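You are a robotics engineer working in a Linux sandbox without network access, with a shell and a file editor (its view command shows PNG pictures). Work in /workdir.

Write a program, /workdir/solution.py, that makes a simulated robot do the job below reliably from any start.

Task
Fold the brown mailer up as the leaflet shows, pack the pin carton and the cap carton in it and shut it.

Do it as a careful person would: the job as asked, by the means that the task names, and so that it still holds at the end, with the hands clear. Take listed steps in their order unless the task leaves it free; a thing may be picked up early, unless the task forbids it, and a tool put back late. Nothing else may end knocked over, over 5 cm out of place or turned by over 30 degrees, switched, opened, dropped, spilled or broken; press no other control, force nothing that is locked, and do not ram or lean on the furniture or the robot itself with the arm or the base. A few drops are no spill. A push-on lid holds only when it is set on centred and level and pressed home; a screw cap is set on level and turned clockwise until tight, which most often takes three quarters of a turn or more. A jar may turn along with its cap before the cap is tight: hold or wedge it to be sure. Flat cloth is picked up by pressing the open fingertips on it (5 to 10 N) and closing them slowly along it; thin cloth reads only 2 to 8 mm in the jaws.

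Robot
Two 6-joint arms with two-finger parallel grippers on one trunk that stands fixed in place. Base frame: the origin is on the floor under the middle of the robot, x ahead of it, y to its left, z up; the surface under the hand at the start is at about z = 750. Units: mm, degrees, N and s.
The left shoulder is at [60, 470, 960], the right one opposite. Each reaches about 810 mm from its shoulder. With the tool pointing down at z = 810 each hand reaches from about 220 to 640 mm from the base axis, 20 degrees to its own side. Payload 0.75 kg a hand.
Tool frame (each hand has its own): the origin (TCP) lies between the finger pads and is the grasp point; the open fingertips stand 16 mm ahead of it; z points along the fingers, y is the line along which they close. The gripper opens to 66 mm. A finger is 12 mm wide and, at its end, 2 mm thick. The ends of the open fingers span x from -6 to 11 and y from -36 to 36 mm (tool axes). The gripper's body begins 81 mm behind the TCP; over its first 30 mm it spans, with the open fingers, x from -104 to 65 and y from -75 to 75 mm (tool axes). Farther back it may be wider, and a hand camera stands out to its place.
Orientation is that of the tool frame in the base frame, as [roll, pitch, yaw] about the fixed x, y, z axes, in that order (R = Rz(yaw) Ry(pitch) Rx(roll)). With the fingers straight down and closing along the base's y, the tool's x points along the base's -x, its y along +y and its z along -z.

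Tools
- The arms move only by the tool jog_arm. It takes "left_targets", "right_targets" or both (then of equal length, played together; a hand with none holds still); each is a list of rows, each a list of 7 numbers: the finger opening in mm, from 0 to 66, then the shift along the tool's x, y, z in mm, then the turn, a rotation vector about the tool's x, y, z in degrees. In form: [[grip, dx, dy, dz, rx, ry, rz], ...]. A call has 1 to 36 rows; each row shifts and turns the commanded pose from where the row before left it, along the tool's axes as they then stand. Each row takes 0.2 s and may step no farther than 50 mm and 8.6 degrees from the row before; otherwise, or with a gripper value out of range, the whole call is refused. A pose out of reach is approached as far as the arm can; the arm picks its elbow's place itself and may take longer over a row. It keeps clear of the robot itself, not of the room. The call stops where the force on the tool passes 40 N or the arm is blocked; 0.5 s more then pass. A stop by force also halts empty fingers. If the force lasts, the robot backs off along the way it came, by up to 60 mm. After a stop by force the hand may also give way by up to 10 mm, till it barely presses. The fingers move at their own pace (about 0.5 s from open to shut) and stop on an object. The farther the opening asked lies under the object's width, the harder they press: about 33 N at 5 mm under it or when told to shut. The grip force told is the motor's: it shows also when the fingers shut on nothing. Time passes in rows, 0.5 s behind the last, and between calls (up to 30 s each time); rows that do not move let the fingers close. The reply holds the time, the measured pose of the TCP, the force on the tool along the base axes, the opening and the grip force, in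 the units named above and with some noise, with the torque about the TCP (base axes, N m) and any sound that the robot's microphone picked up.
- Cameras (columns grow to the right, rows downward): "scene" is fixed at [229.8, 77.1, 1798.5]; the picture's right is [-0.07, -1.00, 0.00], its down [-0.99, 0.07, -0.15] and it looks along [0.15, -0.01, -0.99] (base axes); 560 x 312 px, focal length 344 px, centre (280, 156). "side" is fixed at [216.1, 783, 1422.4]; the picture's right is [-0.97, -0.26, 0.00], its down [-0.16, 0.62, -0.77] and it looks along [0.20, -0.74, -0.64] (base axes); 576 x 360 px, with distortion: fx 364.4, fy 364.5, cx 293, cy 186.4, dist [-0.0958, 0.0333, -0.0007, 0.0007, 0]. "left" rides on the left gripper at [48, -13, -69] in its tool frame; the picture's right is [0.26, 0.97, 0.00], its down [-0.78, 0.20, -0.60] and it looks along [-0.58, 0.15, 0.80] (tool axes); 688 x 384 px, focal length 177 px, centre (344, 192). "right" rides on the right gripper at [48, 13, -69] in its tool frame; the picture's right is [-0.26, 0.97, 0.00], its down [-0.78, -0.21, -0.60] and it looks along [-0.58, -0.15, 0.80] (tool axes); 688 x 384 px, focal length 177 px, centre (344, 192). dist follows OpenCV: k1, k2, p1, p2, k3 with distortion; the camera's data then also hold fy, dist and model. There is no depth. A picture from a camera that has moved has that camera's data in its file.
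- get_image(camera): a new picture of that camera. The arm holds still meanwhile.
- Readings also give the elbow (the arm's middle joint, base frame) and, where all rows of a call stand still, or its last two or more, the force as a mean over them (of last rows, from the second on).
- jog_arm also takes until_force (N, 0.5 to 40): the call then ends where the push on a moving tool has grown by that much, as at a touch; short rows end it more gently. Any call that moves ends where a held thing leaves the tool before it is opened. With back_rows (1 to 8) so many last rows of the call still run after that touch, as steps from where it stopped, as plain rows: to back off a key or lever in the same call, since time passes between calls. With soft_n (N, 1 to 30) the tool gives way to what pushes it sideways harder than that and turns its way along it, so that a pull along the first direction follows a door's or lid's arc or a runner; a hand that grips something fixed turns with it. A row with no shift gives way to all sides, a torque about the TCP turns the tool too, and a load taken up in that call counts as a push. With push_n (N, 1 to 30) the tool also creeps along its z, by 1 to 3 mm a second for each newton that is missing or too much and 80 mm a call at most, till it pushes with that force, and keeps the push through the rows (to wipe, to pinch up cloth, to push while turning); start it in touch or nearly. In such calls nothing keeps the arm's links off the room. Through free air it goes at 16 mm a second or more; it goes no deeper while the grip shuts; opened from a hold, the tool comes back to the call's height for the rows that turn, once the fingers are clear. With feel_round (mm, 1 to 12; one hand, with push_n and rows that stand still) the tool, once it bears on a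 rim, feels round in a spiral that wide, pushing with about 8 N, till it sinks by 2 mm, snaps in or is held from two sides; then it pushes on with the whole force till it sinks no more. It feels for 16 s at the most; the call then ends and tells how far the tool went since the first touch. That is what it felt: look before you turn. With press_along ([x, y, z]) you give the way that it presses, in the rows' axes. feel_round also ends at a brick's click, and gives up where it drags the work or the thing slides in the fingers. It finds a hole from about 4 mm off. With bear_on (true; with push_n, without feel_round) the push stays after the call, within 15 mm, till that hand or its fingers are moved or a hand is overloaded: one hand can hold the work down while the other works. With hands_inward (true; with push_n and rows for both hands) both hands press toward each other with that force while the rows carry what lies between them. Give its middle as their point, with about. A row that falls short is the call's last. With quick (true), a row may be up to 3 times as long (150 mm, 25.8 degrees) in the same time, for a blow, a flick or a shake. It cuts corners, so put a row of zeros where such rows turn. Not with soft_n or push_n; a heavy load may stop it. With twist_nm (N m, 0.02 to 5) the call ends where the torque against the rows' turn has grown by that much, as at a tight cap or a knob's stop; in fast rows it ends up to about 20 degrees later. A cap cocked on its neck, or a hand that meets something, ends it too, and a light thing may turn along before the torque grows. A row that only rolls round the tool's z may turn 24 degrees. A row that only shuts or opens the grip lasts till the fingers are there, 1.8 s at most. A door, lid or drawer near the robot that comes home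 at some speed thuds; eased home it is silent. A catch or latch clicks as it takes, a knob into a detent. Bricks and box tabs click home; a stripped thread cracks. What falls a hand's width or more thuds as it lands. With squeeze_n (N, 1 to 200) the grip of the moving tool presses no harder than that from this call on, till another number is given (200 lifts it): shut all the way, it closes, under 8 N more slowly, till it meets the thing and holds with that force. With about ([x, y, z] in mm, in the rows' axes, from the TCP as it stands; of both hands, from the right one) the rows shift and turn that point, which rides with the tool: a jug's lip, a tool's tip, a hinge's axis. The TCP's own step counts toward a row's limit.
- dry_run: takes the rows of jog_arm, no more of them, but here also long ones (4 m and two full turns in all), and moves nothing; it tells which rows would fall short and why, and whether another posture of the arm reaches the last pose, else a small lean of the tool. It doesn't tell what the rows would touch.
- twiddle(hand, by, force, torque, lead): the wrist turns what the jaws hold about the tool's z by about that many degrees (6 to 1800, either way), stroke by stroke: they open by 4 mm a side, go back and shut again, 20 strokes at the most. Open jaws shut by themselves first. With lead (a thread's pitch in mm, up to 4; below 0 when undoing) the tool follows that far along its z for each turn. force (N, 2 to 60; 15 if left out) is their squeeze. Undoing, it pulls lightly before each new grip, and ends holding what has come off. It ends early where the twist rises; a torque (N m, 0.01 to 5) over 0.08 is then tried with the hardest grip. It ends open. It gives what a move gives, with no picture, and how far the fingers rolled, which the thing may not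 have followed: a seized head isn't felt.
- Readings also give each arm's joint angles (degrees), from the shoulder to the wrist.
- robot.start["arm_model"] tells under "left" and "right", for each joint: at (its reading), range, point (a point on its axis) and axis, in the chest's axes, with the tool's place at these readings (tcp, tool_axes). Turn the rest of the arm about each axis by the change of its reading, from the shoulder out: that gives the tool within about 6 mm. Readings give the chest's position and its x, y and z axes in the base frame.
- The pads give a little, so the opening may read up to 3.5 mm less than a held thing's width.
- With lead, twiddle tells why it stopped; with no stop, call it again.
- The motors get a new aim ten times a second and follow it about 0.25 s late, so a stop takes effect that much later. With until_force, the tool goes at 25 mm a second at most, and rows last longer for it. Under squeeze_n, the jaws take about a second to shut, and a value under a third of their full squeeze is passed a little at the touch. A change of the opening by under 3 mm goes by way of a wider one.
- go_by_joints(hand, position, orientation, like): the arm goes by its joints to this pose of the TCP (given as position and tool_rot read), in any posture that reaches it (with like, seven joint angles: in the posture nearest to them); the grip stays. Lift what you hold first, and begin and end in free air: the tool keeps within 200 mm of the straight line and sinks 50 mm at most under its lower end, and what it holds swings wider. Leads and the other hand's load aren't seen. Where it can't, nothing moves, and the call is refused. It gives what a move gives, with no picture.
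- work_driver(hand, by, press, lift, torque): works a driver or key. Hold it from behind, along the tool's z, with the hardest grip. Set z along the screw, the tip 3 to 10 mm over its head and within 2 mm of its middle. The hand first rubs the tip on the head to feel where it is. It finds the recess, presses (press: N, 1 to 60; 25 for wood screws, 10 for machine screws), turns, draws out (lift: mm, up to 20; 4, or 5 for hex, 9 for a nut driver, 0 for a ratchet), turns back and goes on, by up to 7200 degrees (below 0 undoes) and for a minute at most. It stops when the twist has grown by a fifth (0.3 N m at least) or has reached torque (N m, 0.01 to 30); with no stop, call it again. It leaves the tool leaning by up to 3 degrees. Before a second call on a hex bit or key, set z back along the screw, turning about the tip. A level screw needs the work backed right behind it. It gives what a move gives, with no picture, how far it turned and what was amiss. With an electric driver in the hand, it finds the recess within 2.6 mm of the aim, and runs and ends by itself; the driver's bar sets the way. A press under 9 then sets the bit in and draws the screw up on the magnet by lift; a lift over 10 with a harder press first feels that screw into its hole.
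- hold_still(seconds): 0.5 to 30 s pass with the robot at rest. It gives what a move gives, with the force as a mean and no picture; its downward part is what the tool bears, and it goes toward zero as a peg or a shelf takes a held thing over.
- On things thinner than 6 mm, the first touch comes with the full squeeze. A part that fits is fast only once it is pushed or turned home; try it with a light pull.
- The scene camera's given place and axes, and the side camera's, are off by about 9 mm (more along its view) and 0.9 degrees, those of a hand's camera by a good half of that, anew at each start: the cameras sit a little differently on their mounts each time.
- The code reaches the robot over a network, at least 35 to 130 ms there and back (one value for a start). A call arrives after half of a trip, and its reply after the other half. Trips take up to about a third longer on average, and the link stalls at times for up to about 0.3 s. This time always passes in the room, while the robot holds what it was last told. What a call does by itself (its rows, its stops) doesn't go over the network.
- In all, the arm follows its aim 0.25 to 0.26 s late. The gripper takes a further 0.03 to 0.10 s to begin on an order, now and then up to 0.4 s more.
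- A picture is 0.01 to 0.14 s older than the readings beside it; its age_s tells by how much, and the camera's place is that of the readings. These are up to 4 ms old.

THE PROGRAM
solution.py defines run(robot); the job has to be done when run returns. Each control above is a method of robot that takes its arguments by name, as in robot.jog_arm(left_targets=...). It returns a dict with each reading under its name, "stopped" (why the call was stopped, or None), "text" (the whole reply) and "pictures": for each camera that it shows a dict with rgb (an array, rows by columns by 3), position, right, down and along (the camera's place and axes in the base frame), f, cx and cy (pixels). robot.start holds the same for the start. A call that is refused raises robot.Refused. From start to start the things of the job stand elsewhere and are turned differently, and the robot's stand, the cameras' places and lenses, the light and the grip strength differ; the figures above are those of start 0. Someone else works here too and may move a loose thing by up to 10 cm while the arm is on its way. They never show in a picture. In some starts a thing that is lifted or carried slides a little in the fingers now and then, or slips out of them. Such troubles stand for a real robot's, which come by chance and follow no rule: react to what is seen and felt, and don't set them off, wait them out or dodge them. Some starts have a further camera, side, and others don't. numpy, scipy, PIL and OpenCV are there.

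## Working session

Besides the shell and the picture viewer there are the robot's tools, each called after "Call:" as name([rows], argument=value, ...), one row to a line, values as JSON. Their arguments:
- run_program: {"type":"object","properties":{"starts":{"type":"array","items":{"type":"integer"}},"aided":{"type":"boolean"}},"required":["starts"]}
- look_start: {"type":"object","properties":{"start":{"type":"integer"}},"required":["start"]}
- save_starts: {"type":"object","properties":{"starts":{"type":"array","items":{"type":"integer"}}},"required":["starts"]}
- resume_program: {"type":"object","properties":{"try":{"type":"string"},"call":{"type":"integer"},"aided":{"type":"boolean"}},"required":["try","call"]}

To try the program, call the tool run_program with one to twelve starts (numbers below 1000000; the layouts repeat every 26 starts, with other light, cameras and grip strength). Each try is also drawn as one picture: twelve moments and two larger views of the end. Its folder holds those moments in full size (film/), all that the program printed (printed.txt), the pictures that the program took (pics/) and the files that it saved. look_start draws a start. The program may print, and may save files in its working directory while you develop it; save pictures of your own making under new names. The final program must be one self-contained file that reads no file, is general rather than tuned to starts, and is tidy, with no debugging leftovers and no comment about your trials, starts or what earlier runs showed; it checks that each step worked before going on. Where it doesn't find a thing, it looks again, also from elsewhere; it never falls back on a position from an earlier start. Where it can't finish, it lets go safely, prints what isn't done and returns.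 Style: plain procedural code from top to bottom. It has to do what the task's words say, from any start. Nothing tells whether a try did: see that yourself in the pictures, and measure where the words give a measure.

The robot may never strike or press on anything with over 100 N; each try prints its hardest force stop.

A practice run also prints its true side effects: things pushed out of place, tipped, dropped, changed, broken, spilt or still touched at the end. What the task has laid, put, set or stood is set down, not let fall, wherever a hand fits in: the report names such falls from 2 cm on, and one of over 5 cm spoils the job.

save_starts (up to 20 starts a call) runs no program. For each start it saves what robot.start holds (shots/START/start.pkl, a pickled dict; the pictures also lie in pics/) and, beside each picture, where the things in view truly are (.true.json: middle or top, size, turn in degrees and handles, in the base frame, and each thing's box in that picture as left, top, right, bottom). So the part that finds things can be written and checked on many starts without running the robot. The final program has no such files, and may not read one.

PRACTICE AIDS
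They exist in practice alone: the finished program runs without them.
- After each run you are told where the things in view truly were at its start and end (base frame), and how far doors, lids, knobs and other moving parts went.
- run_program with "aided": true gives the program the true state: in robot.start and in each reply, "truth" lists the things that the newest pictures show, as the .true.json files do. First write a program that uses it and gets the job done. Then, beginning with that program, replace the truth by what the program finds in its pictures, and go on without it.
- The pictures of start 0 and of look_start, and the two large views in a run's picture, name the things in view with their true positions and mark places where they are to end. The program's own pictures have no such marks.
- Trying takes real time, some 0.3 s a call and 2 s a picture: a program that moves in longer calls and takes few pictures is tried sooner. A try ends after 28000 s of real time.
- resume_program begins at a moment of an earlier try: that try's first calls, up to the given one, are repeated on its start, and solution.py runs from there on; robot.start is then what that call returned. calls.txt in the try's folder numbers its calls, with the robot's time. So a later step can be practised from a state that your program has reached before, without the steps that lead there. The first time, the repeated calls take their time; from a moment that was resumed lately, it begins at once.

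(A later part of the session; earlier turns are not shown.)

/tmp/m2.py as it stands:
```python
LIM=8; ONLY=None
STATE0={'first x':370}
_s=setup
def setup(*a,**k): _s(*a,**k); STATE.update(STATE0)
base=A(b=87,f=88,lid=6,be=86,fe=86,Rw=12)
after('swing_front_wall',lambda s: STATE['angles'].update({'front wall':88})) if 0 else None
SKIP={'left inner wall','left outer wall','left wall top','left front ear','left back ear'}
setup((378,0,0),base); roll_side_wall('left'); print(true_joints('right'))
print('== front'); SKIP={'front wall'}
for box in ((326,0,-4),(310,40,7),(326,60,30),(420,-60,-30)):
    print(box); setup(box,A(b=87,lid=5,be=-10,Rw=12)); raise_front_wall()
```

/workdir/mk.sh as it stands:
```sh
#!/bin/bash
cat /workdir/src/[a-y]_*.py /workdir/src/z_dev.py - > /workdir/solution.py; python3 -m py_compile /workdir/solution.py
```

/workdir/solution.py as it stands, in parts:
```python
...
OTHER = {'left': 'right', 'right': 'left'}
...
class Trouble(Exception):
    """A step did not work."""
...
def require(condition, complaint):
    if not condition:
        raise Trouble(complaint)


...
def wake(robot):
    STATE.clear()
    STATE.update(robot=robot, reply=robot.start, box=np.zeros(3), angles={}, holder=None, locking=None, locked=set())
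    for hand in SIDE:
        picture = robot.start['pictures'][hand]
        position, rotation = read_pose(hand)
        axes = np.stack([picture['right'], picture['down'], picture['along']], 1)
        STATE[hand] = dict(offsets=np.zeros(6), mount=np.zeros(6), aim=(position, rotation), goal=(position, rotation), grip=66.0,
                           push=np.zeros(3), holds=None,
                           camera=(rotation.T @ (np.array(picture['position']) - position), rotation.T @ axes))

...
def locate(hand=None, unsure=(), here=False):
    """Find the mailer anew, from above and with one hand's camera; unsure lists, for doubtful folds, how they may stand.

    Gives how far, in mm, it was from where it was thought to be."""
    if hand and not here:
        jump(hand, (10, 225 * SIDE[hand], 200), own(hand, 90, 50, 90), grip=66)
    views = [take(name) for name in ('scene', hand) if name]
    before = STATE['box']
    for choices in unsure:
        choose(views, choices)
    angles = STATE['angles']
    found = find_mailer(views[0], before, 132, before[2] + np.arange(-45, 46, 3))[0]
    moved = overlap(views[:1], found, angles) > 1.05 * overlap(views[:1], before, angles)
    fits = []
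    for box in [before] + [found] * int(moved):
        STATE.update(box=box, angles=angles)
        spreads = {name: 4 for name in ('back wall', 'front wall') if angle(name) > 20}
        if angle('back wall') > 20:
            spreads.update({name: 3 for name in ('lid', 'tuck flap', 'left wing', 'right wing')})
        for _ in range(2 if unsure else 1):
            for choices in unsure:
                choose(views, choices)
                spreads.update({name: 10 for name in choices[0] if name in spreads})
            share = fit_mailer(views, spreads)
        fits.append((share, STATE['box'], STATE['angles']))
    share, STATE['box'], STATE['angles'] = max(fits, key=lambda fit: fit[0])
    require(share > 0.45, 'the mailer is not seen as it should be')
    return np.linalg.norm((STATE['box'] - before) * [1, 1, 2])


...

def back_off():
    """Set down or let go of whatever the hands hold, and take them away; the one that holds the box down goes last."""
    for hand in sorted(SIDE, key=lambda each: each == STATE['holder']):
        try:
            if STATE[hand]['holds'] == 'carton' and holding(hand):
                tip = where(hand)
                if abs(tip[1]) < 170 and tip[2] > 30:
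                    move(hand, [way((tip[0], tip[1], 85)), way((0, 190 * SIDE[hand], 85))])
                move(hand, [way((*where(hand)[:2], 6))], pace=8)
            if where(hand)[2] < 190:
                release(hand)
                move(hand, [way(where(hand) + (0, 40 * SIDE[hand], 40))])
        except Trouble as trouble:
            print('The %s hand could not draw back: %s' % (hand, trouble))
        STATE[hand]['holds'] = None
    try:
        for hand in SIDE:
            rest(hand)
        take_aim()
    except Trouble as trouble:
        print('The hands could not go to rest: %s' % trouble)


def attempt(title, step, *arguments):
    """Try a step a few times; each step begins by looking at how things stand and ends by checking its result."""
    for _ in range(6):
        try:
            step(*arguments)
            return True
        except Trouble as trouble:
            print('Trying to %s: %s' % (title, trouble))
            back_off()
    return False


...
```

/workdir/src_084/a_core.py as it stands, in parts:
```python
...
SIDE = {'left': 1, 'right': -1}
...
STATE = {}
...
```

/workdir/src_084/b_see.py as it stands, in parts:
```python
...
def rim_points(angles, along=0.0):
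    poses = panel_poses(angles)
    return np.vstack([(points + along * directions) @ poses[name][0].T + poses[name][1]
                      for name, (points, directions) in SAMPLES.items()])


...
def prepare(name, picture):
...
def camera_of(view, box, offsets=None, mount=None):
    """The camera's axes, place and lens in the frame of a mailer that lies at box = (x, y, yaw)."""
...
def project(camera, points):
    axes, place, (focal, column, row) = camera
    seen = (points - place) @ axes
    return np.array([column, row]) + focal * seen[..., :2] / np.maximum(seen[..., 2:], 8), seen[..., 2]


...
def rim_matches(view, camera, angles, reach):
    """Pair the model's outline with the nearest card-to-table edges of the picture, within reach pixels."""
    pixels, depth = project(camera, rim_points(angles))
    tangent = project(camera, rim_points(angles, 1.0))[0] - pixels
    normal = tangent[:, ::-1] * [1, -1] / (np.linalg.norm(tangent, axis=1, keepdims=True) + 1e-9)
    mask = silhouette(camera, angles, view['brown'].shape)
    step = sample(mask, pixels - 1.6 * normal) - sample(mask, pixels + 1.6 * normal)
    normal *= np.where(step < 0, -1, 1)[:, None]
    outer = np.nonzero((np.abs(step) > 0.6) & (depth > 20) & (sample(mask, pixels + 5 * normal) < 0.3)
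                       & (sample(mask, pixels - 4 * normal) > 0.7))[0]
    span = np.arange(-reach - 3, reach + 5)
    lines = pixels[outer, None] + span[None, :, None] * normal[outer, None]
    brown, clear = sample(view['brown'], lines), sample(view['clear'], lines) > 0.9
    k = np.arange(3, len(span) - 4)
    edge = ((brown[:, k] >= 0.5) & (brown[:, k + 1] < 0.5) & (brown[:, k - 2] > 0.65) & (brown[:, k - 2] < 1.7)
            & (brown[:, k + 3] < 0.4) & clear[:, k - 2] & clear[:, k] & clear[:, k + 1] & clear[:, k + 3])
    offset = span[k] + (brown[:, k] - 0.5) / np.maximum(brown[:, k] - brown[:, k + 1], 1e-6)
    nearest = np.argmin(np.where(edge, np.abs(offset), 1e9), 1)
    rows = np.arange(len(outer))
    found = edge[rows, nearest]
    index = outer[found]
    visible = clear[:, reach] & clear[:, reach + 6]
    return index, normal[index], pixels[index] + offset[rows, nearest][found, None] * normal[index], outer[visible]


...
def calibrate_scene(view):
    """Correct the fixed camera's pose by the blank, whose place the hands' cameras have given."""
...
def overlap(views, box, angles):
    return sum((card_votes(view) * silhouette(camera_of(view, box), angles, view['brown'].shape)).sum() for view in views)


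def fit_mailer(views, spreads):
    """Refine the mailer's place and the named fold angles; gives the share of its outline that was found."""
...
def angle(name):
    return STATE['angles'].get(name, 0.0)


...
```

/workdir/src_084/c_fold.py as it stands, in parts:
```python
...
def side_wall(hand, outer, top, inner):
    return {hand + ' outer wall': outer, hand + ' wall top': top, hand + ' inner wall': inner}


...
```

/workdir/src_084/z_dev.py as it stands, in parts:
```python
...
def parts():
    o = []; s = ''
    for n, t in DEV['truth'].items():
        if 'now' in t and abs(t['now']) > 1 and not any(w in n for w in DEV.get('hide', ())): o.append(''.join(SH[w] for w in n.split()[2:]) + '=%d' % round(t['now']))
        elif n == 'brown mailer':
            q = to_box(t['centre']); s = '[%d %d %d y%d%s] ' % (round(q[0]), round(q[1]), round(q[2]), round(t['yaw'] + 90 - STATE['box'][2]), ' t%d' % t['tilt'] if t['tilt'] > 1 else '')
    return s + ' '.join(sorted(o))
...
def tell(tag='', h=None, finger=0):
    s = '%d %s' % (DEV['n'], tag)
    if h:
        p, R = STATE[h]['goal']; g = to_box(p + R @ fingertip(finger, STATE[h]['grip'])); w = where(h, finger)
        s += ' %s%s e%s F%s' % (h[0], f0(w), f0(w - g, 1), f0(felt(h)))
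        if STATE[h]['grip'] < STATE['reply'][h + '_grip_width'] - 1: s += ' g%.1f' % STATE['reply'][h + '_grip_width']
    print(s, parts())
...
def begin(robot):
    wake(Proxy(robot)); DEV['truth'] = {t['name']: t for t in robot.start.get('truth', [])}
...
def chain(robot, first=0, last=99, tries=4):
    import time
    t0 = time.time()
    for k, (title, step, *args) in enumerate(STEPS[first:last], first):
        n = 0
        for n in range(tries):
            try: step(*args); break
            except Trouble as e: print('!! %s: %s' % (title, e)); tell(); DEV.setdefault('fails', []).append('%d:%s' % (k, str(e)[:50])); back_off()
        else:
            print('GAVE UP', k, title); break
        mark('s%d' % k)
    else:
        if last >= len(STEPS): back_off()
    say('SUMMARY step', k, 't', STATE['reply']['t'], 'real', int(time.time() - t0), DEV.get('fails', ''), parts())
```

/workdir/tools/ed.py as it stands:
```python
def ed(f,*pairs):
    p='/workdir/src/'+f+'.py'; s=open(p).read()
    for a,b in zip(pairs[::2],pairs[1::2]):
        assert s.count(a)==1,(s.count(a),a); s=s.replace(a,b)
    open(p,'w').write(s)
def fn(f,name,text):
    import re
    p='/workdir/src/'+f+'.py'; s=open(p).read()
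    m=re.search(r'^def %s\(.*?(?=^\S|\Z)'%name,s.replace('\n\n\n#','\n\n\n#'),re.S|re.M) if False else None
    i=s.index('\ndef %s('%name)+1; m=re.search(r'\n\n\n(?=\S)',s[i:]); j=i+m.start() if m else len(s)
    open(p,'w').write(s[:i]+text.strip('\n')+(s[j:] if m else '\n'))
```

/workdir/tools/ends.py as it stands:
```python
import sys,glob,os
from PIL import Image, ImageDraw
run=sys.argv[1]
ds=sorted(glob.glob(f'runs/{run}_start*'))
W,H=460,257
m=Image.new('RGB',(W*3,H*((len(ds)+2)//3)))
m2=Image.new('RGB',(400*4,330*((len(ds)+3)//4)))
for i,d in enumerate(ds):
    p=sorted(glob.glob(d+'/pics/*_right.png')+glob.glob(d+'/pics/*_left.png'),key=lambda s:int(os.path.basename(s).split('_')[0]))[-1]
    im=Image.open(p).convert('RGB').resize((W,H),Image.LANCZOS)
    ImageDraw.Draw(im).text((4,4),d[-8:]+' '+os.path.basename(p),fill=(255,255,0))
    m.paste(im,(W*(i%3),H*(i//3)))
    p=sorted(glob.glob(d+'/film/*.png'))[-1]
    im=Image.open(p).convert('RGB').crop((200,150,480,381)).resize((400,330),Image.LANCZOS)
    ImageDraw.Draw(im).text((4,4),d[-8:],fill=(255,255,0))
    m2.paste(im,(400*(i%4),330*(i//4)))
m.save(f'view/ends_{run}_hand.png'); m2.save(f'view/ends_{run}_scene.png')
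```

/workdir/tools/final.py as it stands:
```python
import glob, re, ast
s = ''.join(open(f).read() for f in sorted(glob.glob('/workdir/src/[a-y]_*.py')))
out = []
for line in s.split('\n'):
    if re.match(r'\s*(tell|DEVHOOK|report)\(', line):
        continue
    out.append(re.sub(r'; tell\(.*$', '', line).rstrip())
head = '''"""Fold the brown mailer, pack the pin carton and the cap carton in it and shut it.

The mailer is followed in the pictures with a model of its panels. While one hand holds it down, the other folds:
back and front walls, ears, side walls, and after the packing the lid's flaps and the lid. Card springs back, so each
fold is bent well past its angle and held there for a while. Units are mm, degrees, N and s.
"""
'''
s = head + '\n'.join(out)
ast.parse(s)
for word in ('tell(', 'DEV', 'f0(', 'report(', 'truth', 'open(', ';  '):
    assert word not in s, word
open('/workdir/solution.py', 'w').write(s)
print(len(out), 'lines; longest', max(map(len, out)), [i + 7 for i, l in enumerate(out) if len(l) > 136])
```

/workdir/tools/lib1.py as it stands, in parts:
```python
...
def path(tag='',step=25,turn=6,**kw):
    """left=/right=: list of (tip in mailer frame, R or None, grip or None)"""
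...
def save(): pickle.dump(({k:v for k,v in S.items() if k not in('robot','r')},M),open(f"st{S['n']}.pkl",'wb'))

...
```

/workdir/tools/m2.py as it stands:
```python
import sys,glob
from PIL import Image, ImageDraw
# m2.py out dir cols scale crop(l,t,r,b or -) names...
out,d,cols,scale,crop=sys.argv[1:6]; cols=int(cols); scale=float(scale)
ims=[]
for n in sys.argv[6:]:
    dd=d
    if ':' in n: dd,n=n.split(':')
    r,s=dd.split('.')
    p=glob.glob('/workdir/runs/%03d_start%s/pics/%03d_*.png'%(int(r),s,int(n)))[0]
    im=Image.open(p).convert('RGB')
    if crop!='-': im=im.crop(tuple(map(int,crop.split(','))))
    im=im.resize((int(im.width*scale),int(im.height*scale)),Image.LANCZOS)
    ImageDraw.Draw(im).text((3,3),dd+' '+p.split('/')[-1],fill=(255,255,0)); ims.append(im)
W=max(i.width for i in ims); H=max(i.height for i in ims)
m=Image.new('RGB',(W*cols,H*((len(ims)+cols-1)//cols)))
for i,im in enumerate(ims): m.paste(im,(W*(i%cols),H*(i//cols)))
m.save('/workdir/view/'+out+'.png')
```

```bash
cd /workdir; python3 tools/ends.py 085; tail -62 runs/085_start553/calls.txt | cut -c1-110 | head -45; N=$(ls runs/085_start553/pics/*.png | sed 's/.*\///' | tail -18 | head -12 | cut -d_ -f1 | tr '\n' ' '); ls runs/085_start553/pics/*.png | sed 's/.*\///' | tail -18 | tr '\n' ' '; python3 tools/m2.py m 85.553 4 0.6 - $N
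```

```text
304 780.4 s jog_arm
305 782.4 s jog_arm
306 786.6 s jog_arm
307 789.2 s hold_still
308 791.0 s jog_arm
309 792.2 s jog_arm
310 793.6 s jog_arm
311 795.3 s jog_arm
312 798.7 s jog_arm
313 801.7 s jog_arm
314 806.0 s jog_arm
315 808.2 s jog_arm
316 810.8 s hold_still
317 812.8 s jog_arm
318 815.2 s jog_arm
319 817.8 s jog_arm
320 823.5 s jog_arm
321 826.0 s hold_still
322 829.1 s jog_arm
323 832.1 s jog_arm
324 840.4 s jog_arm
325 841.2 s jog_arm
326 841.3 s get_image
327 841.5 s get_image
328 843.9 s jog_arm
329 845.8 s jog_arm
330 851.4 s hold_still
331 853.0 s jog_arm
332 854.4 s go_by_joints
333 857.5 s jog_arm
334 859.3 s jog_arm
335 862.5 s jog_arm
336 864.2 s jog_arm
337 867.8 s jog_arm
338 871.8 s jog_arm
339 872.7 s go_by_joints
340 873.5 s go_by_joints
341 873.6 s get_image
342 874.6 s go_by_joints
343 875.5 s go_by_joints
344 875.6 s get_image
345 876.5 s go_by_joints
346 877.4 s go_by_joints
347 877.5 s get_image
348 878.5 s go_by_joints
302_left.png 314_scene.png 315_left.png 322_scene.png 323_left.png 326_scene.png 328_scene.png 335_scene.png 336_right.png 364_scene.png 365_right.png 380_scene.png 383_scene.png 386_scene.png 389_scene.png 391_scene.png 397_scene.png 399_scene.png 
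```

View /workdir/view/m.png

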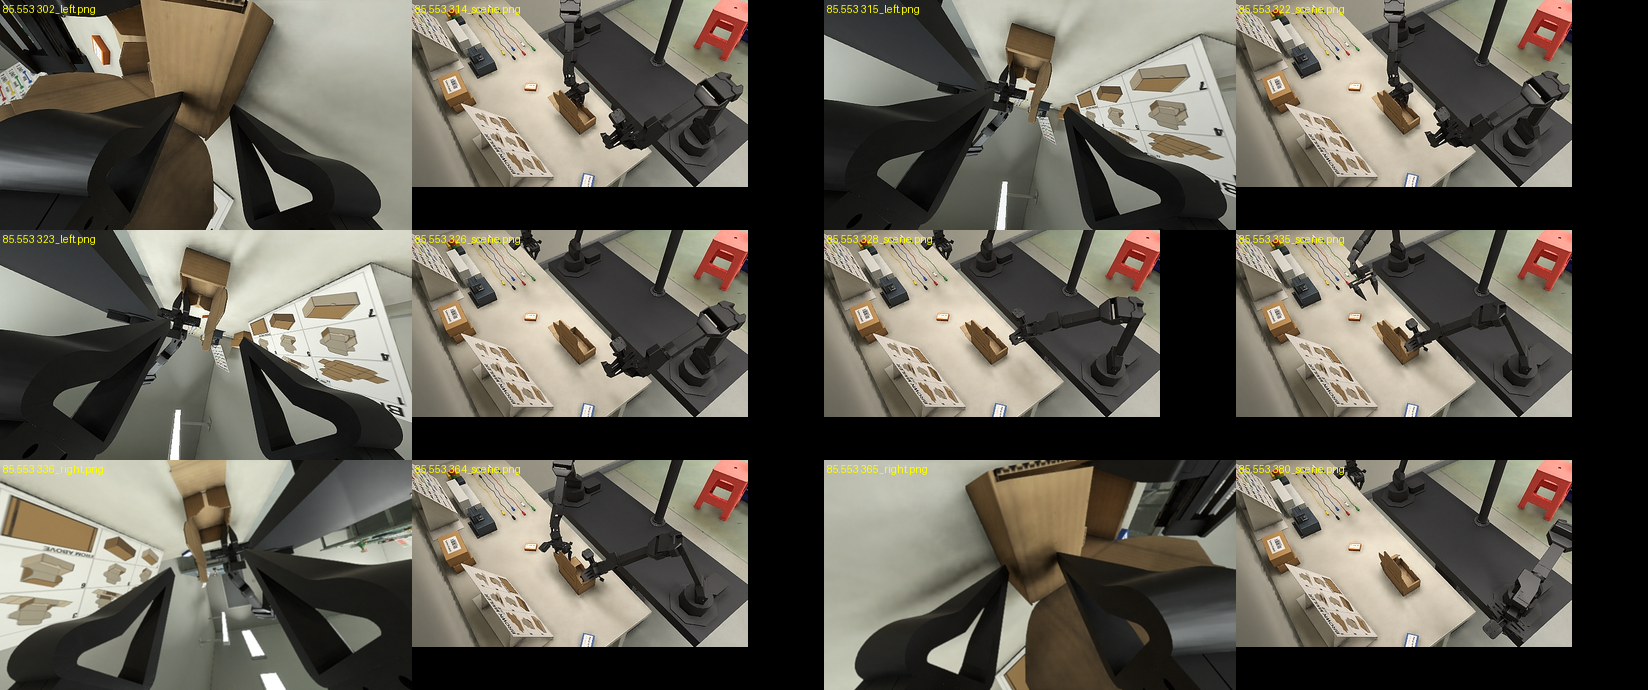

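View /workdir/view/ends_085_scene.png

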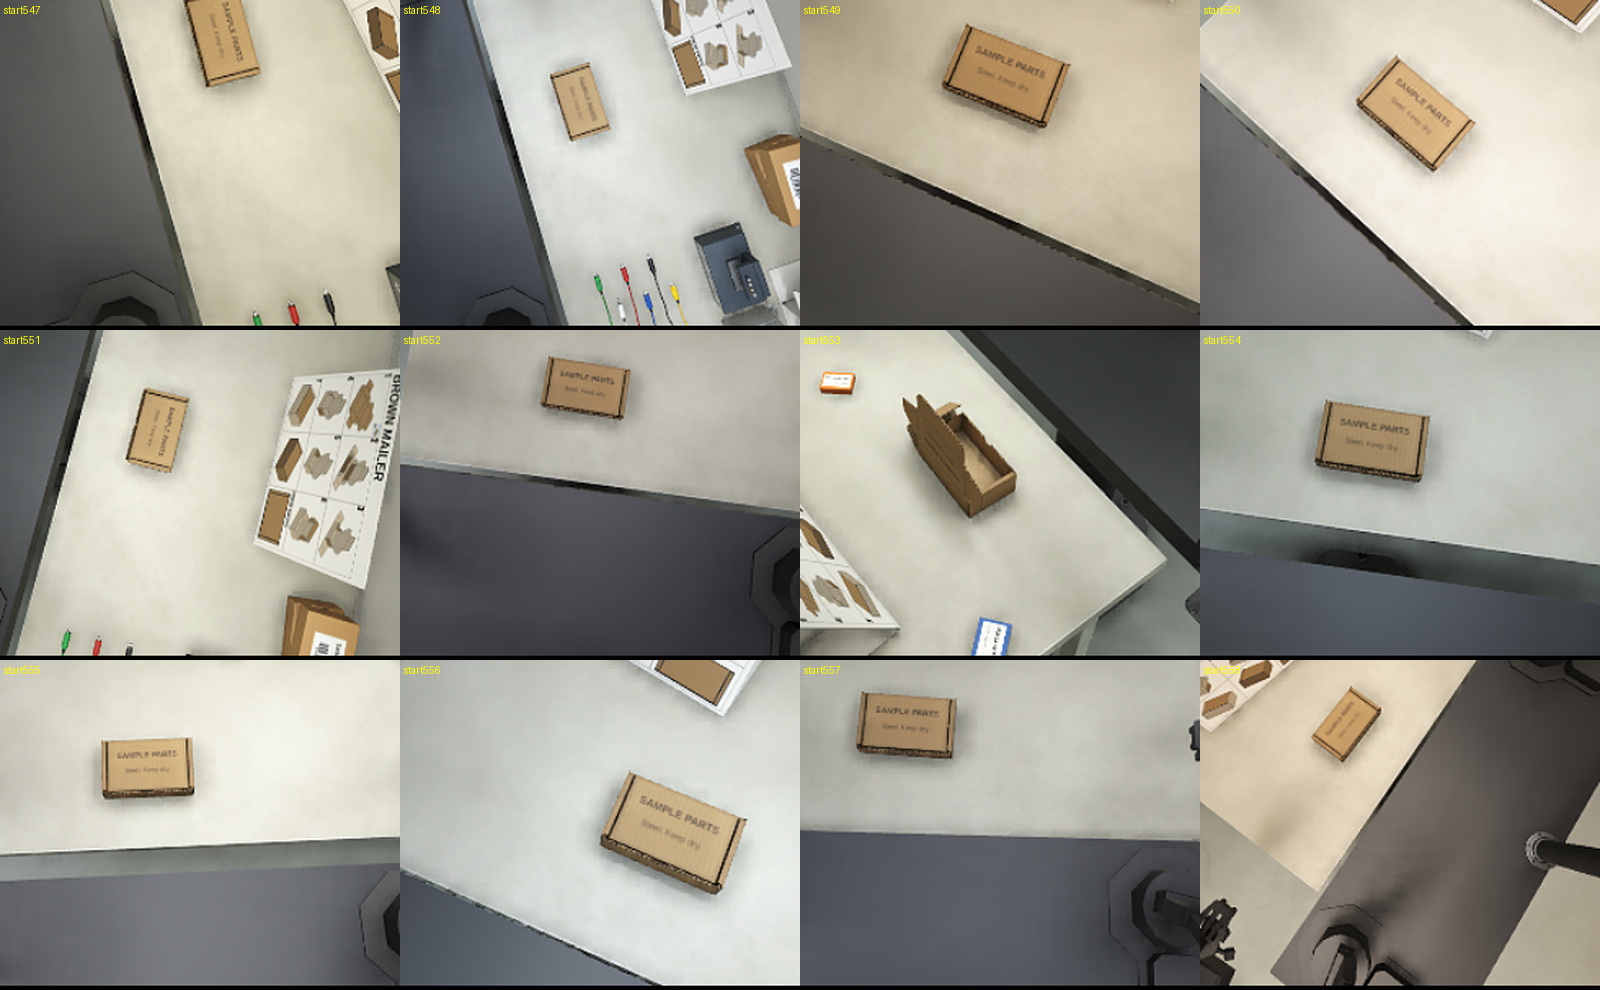

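```bash
cd /workdir && cat > /tmp/t553.py <<'E'
import glob, json, numpy as np
from PIL import Image
exec(''.join(open(f).read() for f in sorted(glob.glob('/workdir/src/[a-z]_*.py'))))
def load(n):
    p = glob.glob('/workdir/runs/085_start553/pics/%03d_scene.png'%n)[0]
    d = json.load(open(p[:-4]+'.json')); d['rgb'] = np.array(Image.open(p).convert('RGB')); return d
first = sorted(int(p.split('/')[-1][:3]) for p in glob.glob('/workdir/runs/085_start553/pics/*_scene.png'))
STATE.update(box=np.array([321.,-54,-34]), angles={})
print(first[:4], calibrate_scene(prepare('scene', load(first[2]))))
base = {'back wall':89,'front wall':91,'left back ear':85,'right back ear':85,'left front ear':85,'right front ear':85, **side_wall('left',90,90,90)}
ims=[]
for n, shapes in ((326,[(0,0,0)]),(380,[(90,50,30),(88,82,98),(80,45,100),(52,52,62),(28,48,60),(0,0,0)])):
    d = load(n); v = prepare('scene', d)
    for sh in shapes:
        STATE.update(box=np.array([378.,8,0]), angles={**base, **side_wall('right',*sh)})
        ov = overlap([v], STATE['box'], STATE['angles'])
        spreads = {'back wall':4,'front wall':4,**{k:3 for k in ('lid','tuck flap','left wing','right wing')}}
        s = fit_mailer([v], spreads); print(n, sh, 'share %.2f'%s, STATE['box'], int(ov))
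        if len(ims)<4:
            cam = camera_of(v, STATE['box']); m = rim_matches(v, cam, STATE['angles'], 2)
            px = project(cam, rim_points(STATE['angles']))[0]
            im = cv2.resize(d['rgb'][130:250,210:330], None, fx=3, fy=3, interpolation=cv2.INTER_CUBIC)
            for i in m[3]: cv2.circle(im, tuple(((px[i]+.5-(210,130))*3).astype(int).tolist()), 1, (0,255,0) if i in m[0] else (255,0,0), -1)
            ims.append(im)
b = cv2.resize(np.clip(v['brown'][130:250,210:330]*100,0,255).astype(np.uint8), None, fx=3, fy=3, interpolation=cv2.INTER_NEAREST)
c = cv2.resize((v['clear'][130:250,210:330]<.5).astype(np.uint8)*255, None, fx=3, fy=3, interpolation=cv2.INTER_NEAREST)
Image.fromarray(np.hstack(ims[:2]+ims[3:4]+[np.dstack([b,b,np.maximum(b,c)])])).save('/workdir/view/m.png')
print(np.percentile(v['brown'][170:200,255:280],[10,50,90]))
E
python3 /tmp/t553.py
```

```text
[0, 6, 37, 38] True
326 (0, 0, 0) share 0.48 [373.6   3.3   2.3] 2443
380 (90, 50, 30) share 0.45 [377.   13.5   1.1] 2300
380 (88, 82, 98) share 0.49 [376.8  13.6   0.9] 2305
380 (80, 45, 100) share 0.43 [376.6  13.6   0.9] 2333
380 (52, 52, 62) share 0.53 [375.5  12.7   0.3] 2343
380 (28, 48, 60) share 0.52 [375.5  14.4  -1.2] 2295
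380 (0, 0, 0) share 0.38 [375.6  13.9  -0.4] 2146
[1.  1.7 1.8]
```

View /workdir/view/m.png

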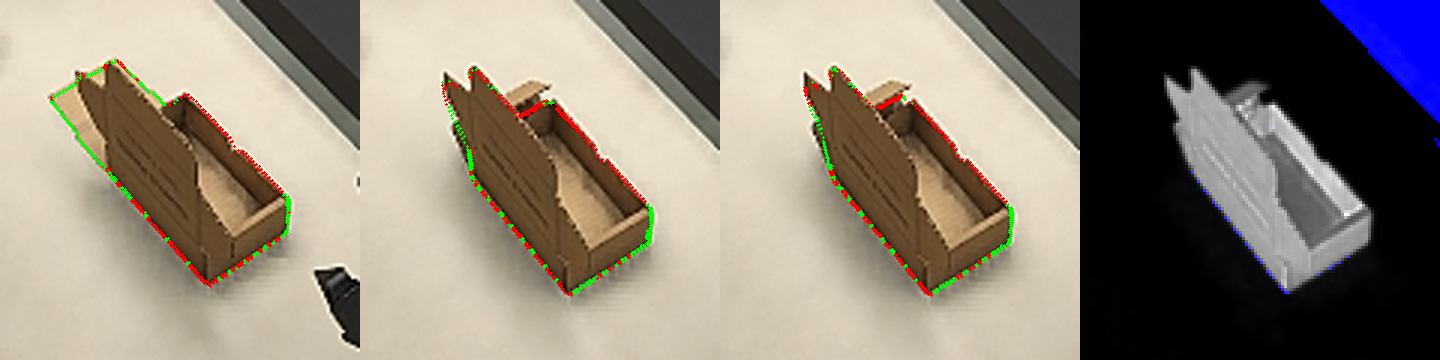

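```bash
cd /workdir && cat > /tmp/lim_test.py <<'E'
import glob, pickle, sys, copy, re, os, numpy as np
src=''.join(open(f).read() for f in sorted(glob.glob('/workdir/src_084/[a-z]_*.py'))).replace('(brown[:, k - 2] < 1.7)','(brown[:, k - 2] < LIM[0])')
LIM=[1.7]; exec(src); cv2.setNumThreads(1)
def test(f):
    r, st = pickle.load(open(f,'rb'))
    if 'scene' not in st: return None
    STATE.clear(); STATE.update(copy.deepcopy(st))
    views=[prepare('scene', r['pictures']['scene'])]
    n=int(re.search(r'/p(\d+)_',f).group(1))
    for h in SIDE:
        g=os.path.dirname(f)+'/p%d_%s.pkl'%(n+1,h)
        if os.path.exists(g): views.append(prepare(h, pickle.load(open(g,'rb'))[0]['pictures'][h]))
    before, angles = STATE['box'], STATE['angles']
    t = [t for t in r['truth'] if t['name']=='brown mailer'][0]
    true = np.array([t['centre'][0], t['centre'][1], t['yaw']+90])
    if np.linalg.norm((before-true)[:2])>18: return None
    out=[len(views)]
    for l in (1.7,2.2,2.6):
        LIM[0]=l; STATE.update(box=before, angles=angles)
        spreads = {name: 4 for name in ('back wall', 'front wall') if angle(name) > 20}
        if angle('back wall') > 20: spreads.update({name: 3 for name in ('lid', 'tuck flap', 'left wing', 'right wing')})
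        sh = fit_mailer(views, spreads); d=STATE['box']-true-(2,0,0)
        out += [sh, np.linalg.norm(d[:2]), abs(d[2])]
    return out
from multiprocessing import Pool
fs = sorted(glob.glob('/workdir/runs/082_start*/p*_scene.pkl'))[::3]
def g(f):
    try: return test(f)
    except Exception as e: return None
with Pool(4) as p: R = np.array([r for r in p.map(g, fs) if r])
for nv in (1,2):
    A=R[R[:,0]==nv]; print('views',nv,len(A))
    for i,l in enumerate((1.7,2.2,2.6)):
        s,e,y=A[:,1+3*i:4+3*i].T; print(' ',l,'share min %.2f p10 %.2f med %.2f | err mean %.2f p90 %.2f max %.1f | yaw mean %.2f max %.1f'%(s.min(),np.percentile(s,10),np.median(s),e.mean(),np.percentile(e,90),e.max(),y.mean(),y.max()))
E
time OMP_NUM_THREADS=1 timeout 200 python3 /tmp/lim_test.py
python3 - <<'E'
exec(open('/workdir/tools/ed.py').read())
ed('b_see','(brown[:, k - 2] < 1.7)','(brown[:, k - 2] < 2.2)')
E
python3 /tmp/t553.py; head -40 tools/mock.py
```

```text
views 1 109
  1.7 share min 0.67 p10 0.79 med 0.97 | err mean 3.82 p90 6.32 max 6.9 | yaw mean 0.54 max 1.4
  2.2 share min 0.67 p10 0.80 med 0.98 | err mean 3.81 p90 6.31 max 6.9 | yaw mean 0.54 max 1.4
  2.6 share min 0.67 p10 0.80 med 0.98 | err mean 3.81 p90 6.31 max 6.9 | yaw mean 0.53 max 1.4
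views 2 112
  1.7 share min 0.53 p10 0.65 med 0.80 | err mean 3.83 p90 6.05 max 6.9 | yaw mean 0.58 max 1.8
  2.2 share min 0.53 p10 0.67 med 0.84 | err mean 3.82 p90 6.04 max 6.8 | yaw mean 0.58 max 1.8
  2.6 share min 0.53 p10 0.67 med 0.84 | err mean 3.81 p90 5.99 max 6.8 | yaw mean 0.59 max 1.8
[0, 6, 37, 38] True
326 (0, 0, 0) share 0.70 [373.5   2.9   2.5] 2443
380 (90, 50, 30) share 0.65 [376.2  13.6   0. ] 2300
380 (88, 82, 98) share 0.67 [376.7  13.8   0.4] 2305
380 (80, 45, 100) share 0.64 [376.7  13.7   0.3] 2333
380 (52, 52, 62) share 0.72 [375.4  12.8   0.2] 2343
380 (28, 48, 60) share 0.70 [375.6  14.1  -0.9] 2295
380 (0, 0, 0) share 0.54 [375.6  13.7  -0.4] 2146
[1.  1.7 1.8]
import sys,glob,traceback
from scipy.spatial import cKDTree
exec(open('/workdir/tools/clear.py').read())
for f in sorted(glob.glob('/workdir/src/[c-y]_*.py')): exec(compile(open(f).read(),f,'exec'))
class Fake:
    Refused=RuntimeError
    def rep(s): return dict(stopped=None,text='',**{h+'_grip_width':max(1.8,STATE[h]['grip']) for h in SIDE},**{h+'_ft_force':[0,0,0] for h in SIDE})
    def __getattr__(s,k): return lambda **kw: s.rep()
def locate(hand=None,unsure=(),here=False):
    if hand and not here: jump(hand, *LOOK(hand), grip=66)
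    return 0.1
LOOK=lambda hand:((10, 225 * SIDE[hand], 200), own(hand, 90, 50, 90))
def take(n): return None
def choose(v,c): STATE['angles'].update(c[0])
def opening(h): return {'carton':STATE[h]['grip']+5}.get(STATE[h]['holds'],max(8,STATE[h]['grip']))
def holding(h): return True
def after(name,fn):
    f=globals()[name]
    def g(*a):
        r=f(*a); fn(*a); return r
    globals()[name]=g
def lock_fix(h): STATE['locked'].add(h)
after('lock_side_wall',lock_fix)
after('swing_front_wall',lambda *a: STATE['angles'].update({'front wall':88}))
FOOT=[]
def true_joints(h): return inverse(h,*STATE[h]['goal'])
def tell(*a): pass
def f0(*a): return ''
pic=mark=tell
BOD={}
def pts(hand,p,R,g):
    g=int(round(g/4)*4)
    if g not in BOD: BOD[g]={k:v[::2] for k,v in body(g).items()}
    B={k:v@R.T+p for k,v in BOD[g].items()}
    P=forward(hand,inverse(hand,p,R))[2]; ball=np.vstack([np.eye(3),-np.eye(3)])*35
    B['arm']=(np.linspace(P[3],P[2],8)[:,None]+ball).reshape(-1,3)
    return {k:(v-[*STATE['box'][:2],TABLE])@box_axes() for k,v in B.items()}
ONLY=None; LIM=8; SKIP=set()
def DEVHOOK(hand,st,finger):
    arm=STATE[hand]; kind='move'
real	1m3.782s
user	2m2.300s
sys	0m1.426s
```

```bash
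cd /workdir && python3 - <<'E'
exec(open('/workdir/tools/ed.py').read())
ed('a_core',"angles={}, holder=None, locking=None, locked=set())","angles={}, holder=None, locking=None, locked=set(),\n                 lost=False, doubt=('right', ()))")
ed('b_see',"""    before = STATE['box']
    for choices in unsure:
""","""    before = STATE['box']
    if unsure:
        STATE['doubt'] = (hand or 'right', unsure)
    for choices in unsure:
""","""    require(share > 0.45, 'the mailer is not seen as it should be')
""","""    STATE['lost'] = share < 0.45
    require(not STATE['lost'], 'the mailer is not seen as it should be')
""")
ed('f_main','''def attempt(title''','''def look_round():
    """If the mailer was not recognised, look at it again from either side, doubting the folds that were last worked on."""
    first, unsure = STATE['doubt']
    for hand in (first, OTHER[first]):
        if STATE['lost']:
            try:
                locate(hand, unsure)
            except Trouble as trouble:
                print('Looking again with the %s hand: %s' % (hand, trouble))
            back_off()


def attempt(title''','''tell()
            back_off()
''','''tell()
            back_off()
            look_round()
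''')
ed('z_dev',"str(e)[:50])); back_off()","str(e)[:50])); back_off(); look_round()")
E
./mk.sh <<'E'
def trial(robot):
    begin(robot)
    comb, fit, S = comb_side_wall, fit_mailer, dict(done=False, blind=0)
    def comb2(hand):
        comb(hand)
        if hand == 'right' and not S['done']:
            S.update(done=True, blind=1); raise Trouble('INJECTED interruption')
    def fit2(views, spreads):
        s = fit(views, spreads)
        if len(views) > 1: S['blind'] = 0
        return s * 0.4 if S['blind'] else s
    globals().update(comb_side_wall=comb2, fit_mailer=fit2)
    chain(robot, 0, 10, 6)
E
python3 -m py_compile solution.py
```

```text
(no output)
```

Call:
run_program(starts=[553,517,527], aided=true)

```text
start 553: the program ran to its end; ended at 1027 s after 410 calls; force stops 0; side effects: none; picture: runs/086_start553/film.png
truly, at the start (base frame, mm): brown mailer middle [321.0, -54.0, 751.0], turned -124.0 degrees; pin carton middle [410.0, 285.0, 758.0], turned 27.0 degrees; brown mailer inside top [324.0, -57.0, 753.0], turned -124.0 degrees; cap carton middle [319.0, -334.0, 759.0], turned -172.0 degrees; brown mailer left front ear middle [315.0, 79.0, 751.0], turned to -0.0 degrees (shut 90.0, open 0.0); brown mailer left outer wall middle [387.0, 43.0, 751.0], turned to -0.0 degrees (shut 90.0, open 0.0); brown mailer left wall top middle [406.0, 71.0, 751.0], turned to -0.0 degrees (shut 90.0, open 0.0); brown mailer left inner wall middle [424.0, 97.0, 751.0], turned to -0.0 degrees (shut 90.0, open 0.0); brown mailer right back ear middle [327.0, -188.0, 751.0], turned to 0.0 degrees (shut 90.0, open 0.0); brown mailer right lid wing middle [399.0, -226.0, 751.0], turned to 0.0 degrees (shut 90.0, open 0.0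); brown mailer back wall middle [388.0, -100.0, 751.0], turned to -0.0 degrees (shut 90.0, open 0.0); brown mailer lid middle [454.0, -144.0, 751.0], turned to -0.0 degrees (shut 90.0, open 0.0); brown mailer front wall middle [254.0, -9.0, 751.0], turned to 0.0 degrees (shut 90.0, open 0.0); brown mailer left back ear middle [447.0, -10.0, 751.0], turned to 0.0 degrees (shut 90.0, open 0.0); brown mailer right outer wall middle [255.0, -152.0, 751.0], turned to -0.0 degrees (shut 90.0, open 0.0); brown mailer right wall top middle [237.0, -179.0, 751.0], turned to -0.0 degrees (shut 90.0, open 0.0)
truly, at the end (base frame, mm): brown mailer middle [375.0, 3.0, 751.0], turned -90.0 degrees; pin carton middle [539.0, 312.0, 758.0], turned 41.0 degrees; brown mailer inside top [379.0, 3.0, 753.0], turned -90.0 degrees; cap carton middle [470.0, -323.0, 759.0], turned 141.0 degrees; brown mailer right lid wing middle [430.0, -95.0, 861.0], turned to -1.3 degrees (shut 90.0, open 0.0); brown mailer right wall top middle [374.0, -82.0, 810.0], turned to 90.5 degrees (shut 90.0, open 0.0); brown mailer right outer wall middle [374.0, -85.0, 781.0], turned to 89.5 degrees (shut 90.0, open 0.0); brown mailer right back ear middle [404.0, -82.0, 780.0], turned to 89.4 degrees (shut 90.0, open 0.0); brown mailer right inner wall middle [374.0, -78.0, 782.0], turned to 88.8 degrees (shut 90.0, open 0.0); brown mailer right front ear middle [345.0, -82.0, 780.0], turned to 89.4 degrees (shut 90.0, open 0.0); brown mailer tuck flap middle [431.0, 3.0, 936.0], turned to 0.1 degrees (shut 90.0, open 0.0); brown mailer lid middle [429.0, 3.0, 860.0], turned to 0.3 degrees (shut 90.0, open 0.0); brown mailer back wall middle [427.0, 3.0, 781.0], turned to 88.2 degrees (shut 90.0,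 open 0.0); brown mailer front wall middle [323.0, 3.0, 781.0], turned to 88.8 degrees (shut 90.0, open 0.0); brown mailer left lid wing middle [429.0, 102.0, 861.0], turned to 0.2 degrees (shut 90.0, open 0.0); brown mailer left wall top middle [375.0, 89.0, 810.0], turned to 94.4 degrees (shut 90.0, open 0.0)
truly, parts that move: brown mailer left front ear turns from 90 (shut) to 0 (open) degrees: -0 at the start, -10.6 to 141.4 on the way, 89.4 at the end; brown mailer left outer wall turns from 90 (shut) to 0 (open) degrees: -0 at the start, -0.1 to 90.4 on the way, 89.5 at the end; brown mailer left wall top turns from 90 (shut) to 0 (open) degrees: -0 at the start, -0.3 to 99.3 on the way, 94.4 at the end; brown mailer left inner wall turns from 90 (shut) to 0 (open) degrees: -0 at the start, -0 to 101.3 on the way, 84.9 at the end; brown mailer right back ear turns from 90 (shut) to 0 (open) degrees: 0 at the start, -37.3 to 144.2 on the way, 89.4 at the end; brown mailer right lid wing turns from 90 (shut) to 0 (open) degrees: 0 at the start, -10.8 to 58.5 on the way, -1.3 at the end; brown mailer back wall turns from 90 (shut) to 0 (open) degrees: -0 at the start, -0.1 to 150.5 on the way, 88.2 at the end; brown mailer lid turns from 90 (shut) to 0 (open) degrees: -0 at the start, -4.9 to 2.1 on the way, 0.3 at the end
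SUMMARY step 9 t 1026.7 real 1161 ['8:INJECTED interruption', '8:the mailer is not seen as it should be'] [-6 3 1 y1] Ltop=94 Rbe=89 Rfe=89 Rin=89 Rlidw=-1 Rout=90 Rtop=90 b=88 f=89

start 517: the program ran to its end; ended at 932 s after 378 calls; force stops 0; side effects: none; picture: runs/086_start517/film.png
truly, at the start (base frame, mm): brown mailer middle [371.0, 30.0, 751.0], turned -86.0 degrees; pin carton middle [373.0, 335.0, 758.0], turned -93.0 degrees; brown mailer inside top [375.0, 30.0, 753.0], turned -86.0 degrees; cap carton middle [301.0, -339.0, 759.0], turned -11.0 degrees; brown mailer left front ear middle [284.0, 132.0, 751.0], turned to -0.0 degrees (shut 90.0, open 0.0); brown mailer left outer wall middle [363.0, 147.0, 751.0], turned to -0.0 degrees (shut 90.0, open 0.0); brown mailer left wall top middle [360.0, 180.0, 751.0], turned to -0.0 degrees (shut 90.0, open 0.0); brown mailer left inner wall middle [358.0, 212.0, 751.0], turned to -0.0 degrees (shut 90.0, open 0.0); brown mailer right inner wall middle [383.0, -153.0, 751.0], turned to -0.0 degrees (shut 90.0, open 0.0); brown mailer right wall top middle [381.0, -121.0, 751.0], turned to -0.0 degrees (shut 90.0, open 0.0); brown mailer right front ear middle [299.0, -83.0, 751.0], turned to -0.0 degrees (shut 90.0, open 0.0); brown mailer right outer wall middle [379.0, -88.0, 751.0], turned to -0.0 degrees (shut 90.0, open 0.0); brown mailer front wall middle [290.0, 24.0, 751.0], turned to 0.0 degrees (shut 90.0, open 0.0); brown mailer left back ear middle [443.0, 142.0, 751.0], turned to 0.0 degrees (shut 90.0, open 0.0); brown mailer back wall middle [452.0, 35.0, 751.0], turned to -0.0 degrees (shut 90.0, open 0.0); brown mailer right back ear middle [457.0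, -72.0, 751.0], turned to 0.0 degrees (shut 90.0, open 0.0)
truly, at the end (base frame, mm): brown mailer middle [376.0, 3.0, 752.0], turned -91.0 degrees; pin carton middle [468.0, 329.0, 758.0], turned -140.0 degrees; brown mailer inside top [380.0, 3.0, 753.0], turned -91.0 degrees; cap carton middle [301.0, -339.0, 759.0], turned -11.0 degrees; brown mailer right lid wing middle [433.0, -96.0, 860.0], turned to -0.7 degrees (shut 90.0, open 0.0); brown mailer right wall top middle [375.0, -82.0, 810.0], turned to 95.0 degrees (shut 90.0, open 0.0); brown mailer right outer wall middle [375.0, -85.0, 781.0], turned to 89.5 degrees (shut 90.0, open 0.0); brown mailer right back ear middle [405.0, -82.0, 781.0], turned to 89.4 degrees (shut 90.0, open 0.0); brown mailer right inner wall middle [375.0, -78.0, 781.0], turned to 84.3 degrees (shut 90.0, open 0.0); brown mailer right front ear middle [345.0, -82.0, 780.0], turned to 89.4 degrees (shut 90.0, open 0.0); brown mailer tuck flap middle [438.0, 3.0, 936.0], turned to 0.1 degrees (shut 90.0, open 0.0); brown mailer lid middle [433.0, 3.0, 860.0], turned to 0.0 degrees (shut 90.0, open 0.0); brown mailer back wall middle [429.0, 3.0, 781.0], turned to 86.7 degrees (shut 90.0, open 0.0); brown mailer front wall middle [324.0, 4.0, 781.0], turned to 89.2 degrees (shut 90.0, open 0.0); brown mailer left lid wing middle [434.0, 101.0, 860.0], turned to 0.1 degrees (shut 90.0, open 0.0); brown mailer left wall top middle [376.0, 88.0, 810.0], turned to 94.7 degrees (shut 90.0, open 0.0)
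truly, parts that move: brown mailer left front ear turns from 90 (shut) to 0 (open) degrees: -0 at the start, -10.6 to 143.8 on the way, 89.4 at the end; brown mailer left outer wall turns from 90 (shut) to 0 (open) degrees: -0 at the start, -0.1 to 90.4 on the way, 89.5 at the end; brown mailer left wall top turns from 90 (shut) to 0 (open) degrees: -0 at the start, -0 to 98.5 on the way, 94.7 at the end; brown mailer left inner wall turns from 90 (shut) to 0 (open) degrees: -0 at the start, -0 to 100.8 on the way, 84.5 at the end; brown mailer right inner wall turns from 90 (shut) to 0 (open) degrees: -0 at the start, -0.3 to 101.6 on the way, 84.3 at the end; brown mailer right wall top turns from 90 (shut) to 0 (open) degrees: -0 at the start, -0.4 to 99.2 on the way, 95 at the end; brown mailer right front ear turns from 90 (shut) to 0 (open) degrees: -0 at the start, -10.6 to 144.6 on the way, 89.4 at the end; brown mailer right outer wall turns from 90 (shut) to 0 (open) degrees: -0 at the start, -1.6 to 90.4 on the way, 89.5 at the end
SUMMARY step 9 t 931.8 real 1104 ['8:INJECTED interruption', '8:the mailer is not seen as it should be'] [-1 4 2 y0] Ltop=95 Rbe=89 Rfe=89 Rin=84 Rout=90 Rtop=95 b=87 f=89

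start 527: the program ran to its end; ended at 991 s after 400 calls; force stops 0; side effects: none; picture: runs/086_start527/film.png
truly, at the start (base frame, mm): brown mailer middle [321.0, -55.0, 751.0], turned -124.0 degrees; pin carton middle [410.0, 285.0, 758.0], turned 26.0 degrees; brown mailer inside top [324.0, -57.0, 753.0], turned -124.0 degrees; cap carton middle [319.0, -334.0, 759.0], turned -172.0 degrees; brown mailer right back ear middle [327.0, -188.0, 751.0], turned to 0.0 degrees (shut 90.0, open 0.0); brown mailer right lid wing middle [399.0, -226.0, 751.0], turned to 0.0 degrees (shut 90.0, open 0.0); brown mailer left front ear middle [315.0, 79.0, 751.0], turned to -0.0 degrees (shut 90.0, open 0.0); brown mailer front wall middle [254.0, -9.0, 751.0], turned to 0.0 degrees (shut 90.0, open 0.0); brown mailer right outer wall middle [255.0, -152.0, 751.0], turned to -0.0 degrees (shut 90.0, open 0.0); brown mailer right wall top middle [236.0, -179.0, 751.0], turned to -0.0 degrees (shut 90.0, open 0.0); brown mailer back wall middle [388.0, -100.0, 751.0], turned to -0.0 degrees (shut 90.0, open 0.0); brown mailer lid middle [454.0, -145.0, 751.0], turned to -0.0 degrees (shut 90.0, open 0.0); brown mailer right inner wall middle [219.0, -206.0, 751.0], turned to -0.0 degrees (shut 90.0, open 0.0); brown mailer left outer wall middle [387.0, 43.0, 751.0], turned to -0.0 degrees (shut 90.0, open 0.0); brown mailer left wall top middle [406.0, 70.0, 751.0], turned to -0.0 degrees (shut 90.0, open 0.0); brown mailer tuck flap middle [517.0, -187.0, 751.0], turned to -0.0 degrees (shut 90.0, open 0.0)
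truly, at the end (base frame, mm): brown mailer middle [381.0, 8.0, 752.0], turned -89.0 degrees; pin carton middle [539.0, 310.0, 758.0], turned 41.0 degrees; brown mailer inside top [385.0, 8.0, 753.0], turned -89.0 degrees; cap carton middle [469.0, -325.0, 759.0], turned 141.0 degrees; brown mailer right lid wing middle [437.0, -89.0, 861.0], turned to -1.1 degrees (shut 90.0, open 0.0); brown mailer right wall top middle [382.0, -77.0, 810.0], turned to 95.0 degrees (shut 90.0, open 0.0); brown mailer right outer wall middle [382.0, -81.0, 781.0], turned to 89.5 degrees (shut 90.0, open 0.0); brown mailer right inner wall middle [382.0, -73.0, 781.0], turned to 84.3 degrees (shut 90.0, open 0.0); brown mailer right front ear middle [353.0, -78.0, 780.0], turned to 89.4 degrees (shut 90.0, open 0.0); brown mailer tuck flap middle [437.0, 9.0, 936.0], turned to 0.1 degrees (shut 90.0, open 0.0); brown mailer lid middle [435.0, 9.0, 860.0], turned to 0.3 degrees (shut 90.0, open 0.0); brown mailer back wall middle [433.0, 9.0, 781.0], turned to 88.4 degrees (shut 90.0, open 0.0); brown mailer front wall middle [329.0, 7.0, 781.0], turned to 88.9 degrees (shut 90.0, open 0.0); brown mailer left lid wing middle [433.0, 108.0, 861.0], turned to 0.1 degrees (shut 90.0, open 0.0); brown mailer left wall top middle [379.0, 93.0, 810.0], turned to 93.3 degrees (shut 90.0, open 0.0); brown mailer left inner wall middle [379.0, 89.0, 781.0], turned to 86.0 degrees (shut 90.0, open 0.0)
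truly, parts that move: brown mailer right back ear turns from 90 (shut) to 0 (open) degrees: 0 at the start, -44.3 to 142.3 on the way, 89.4 at the end; brown mailer right lid wing turns from 90 (shut) to 0 (open) degrees: 0 at the start, -11 to 44.3 on the way, -1.1 at the end; brown mailer left front ear turns from 90 (shut) to 0 (open) degrees: -0 at the start, -10.8 to 137.5 on the way, 89.4 at the end; brown mailer front wall turns from 90 (shut) to 0 (open) degrees: 0 at the start, 0 to 140 on the way, 88.9 at the end; brown mailer right outer wall turns from 90 (shut) to 0 (open) degrees: -0 at the start, -1.4 to 90.4 on the way, 89.5 at the end; brown mailer right wall top turns from 90 (shut) to 0 (open) degrees: -0 at the start, -0.8 to 98.2 on the way, 95 at the end; brown mailer back wall turns from 90 (shut) to 0 (open) degrees: -0 at the start, -0 to 152.3 on the way, 88.4 at the end; brown mailer lid turns from 90 (shut) to 0 (open) degrees: -0 at the start, -2.9 to 1.3 on the way, 0.3 at the end
SUMMARY step 9 t 990.9 real 1149 ['8:INJECTED interruption', '8:the mailer is not seen as it should be'] [-1 3 2 y1] Lin=86 Ltop=93 Rfe=89 Rin=84 Rlidw=-1 Rout=90 Rtop=95 b=88 f=89
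```

```bash
cd /workdir && python3 tools/final.py && python3 -m py_compile solution.py && cp -r src src_087 && cp solution.py src_087/solution_final.txt && diff src_084/solution_final.txt solution.py | grep -c '^[<>]'
```

```text
1666 lines; longest 136 []
23
```

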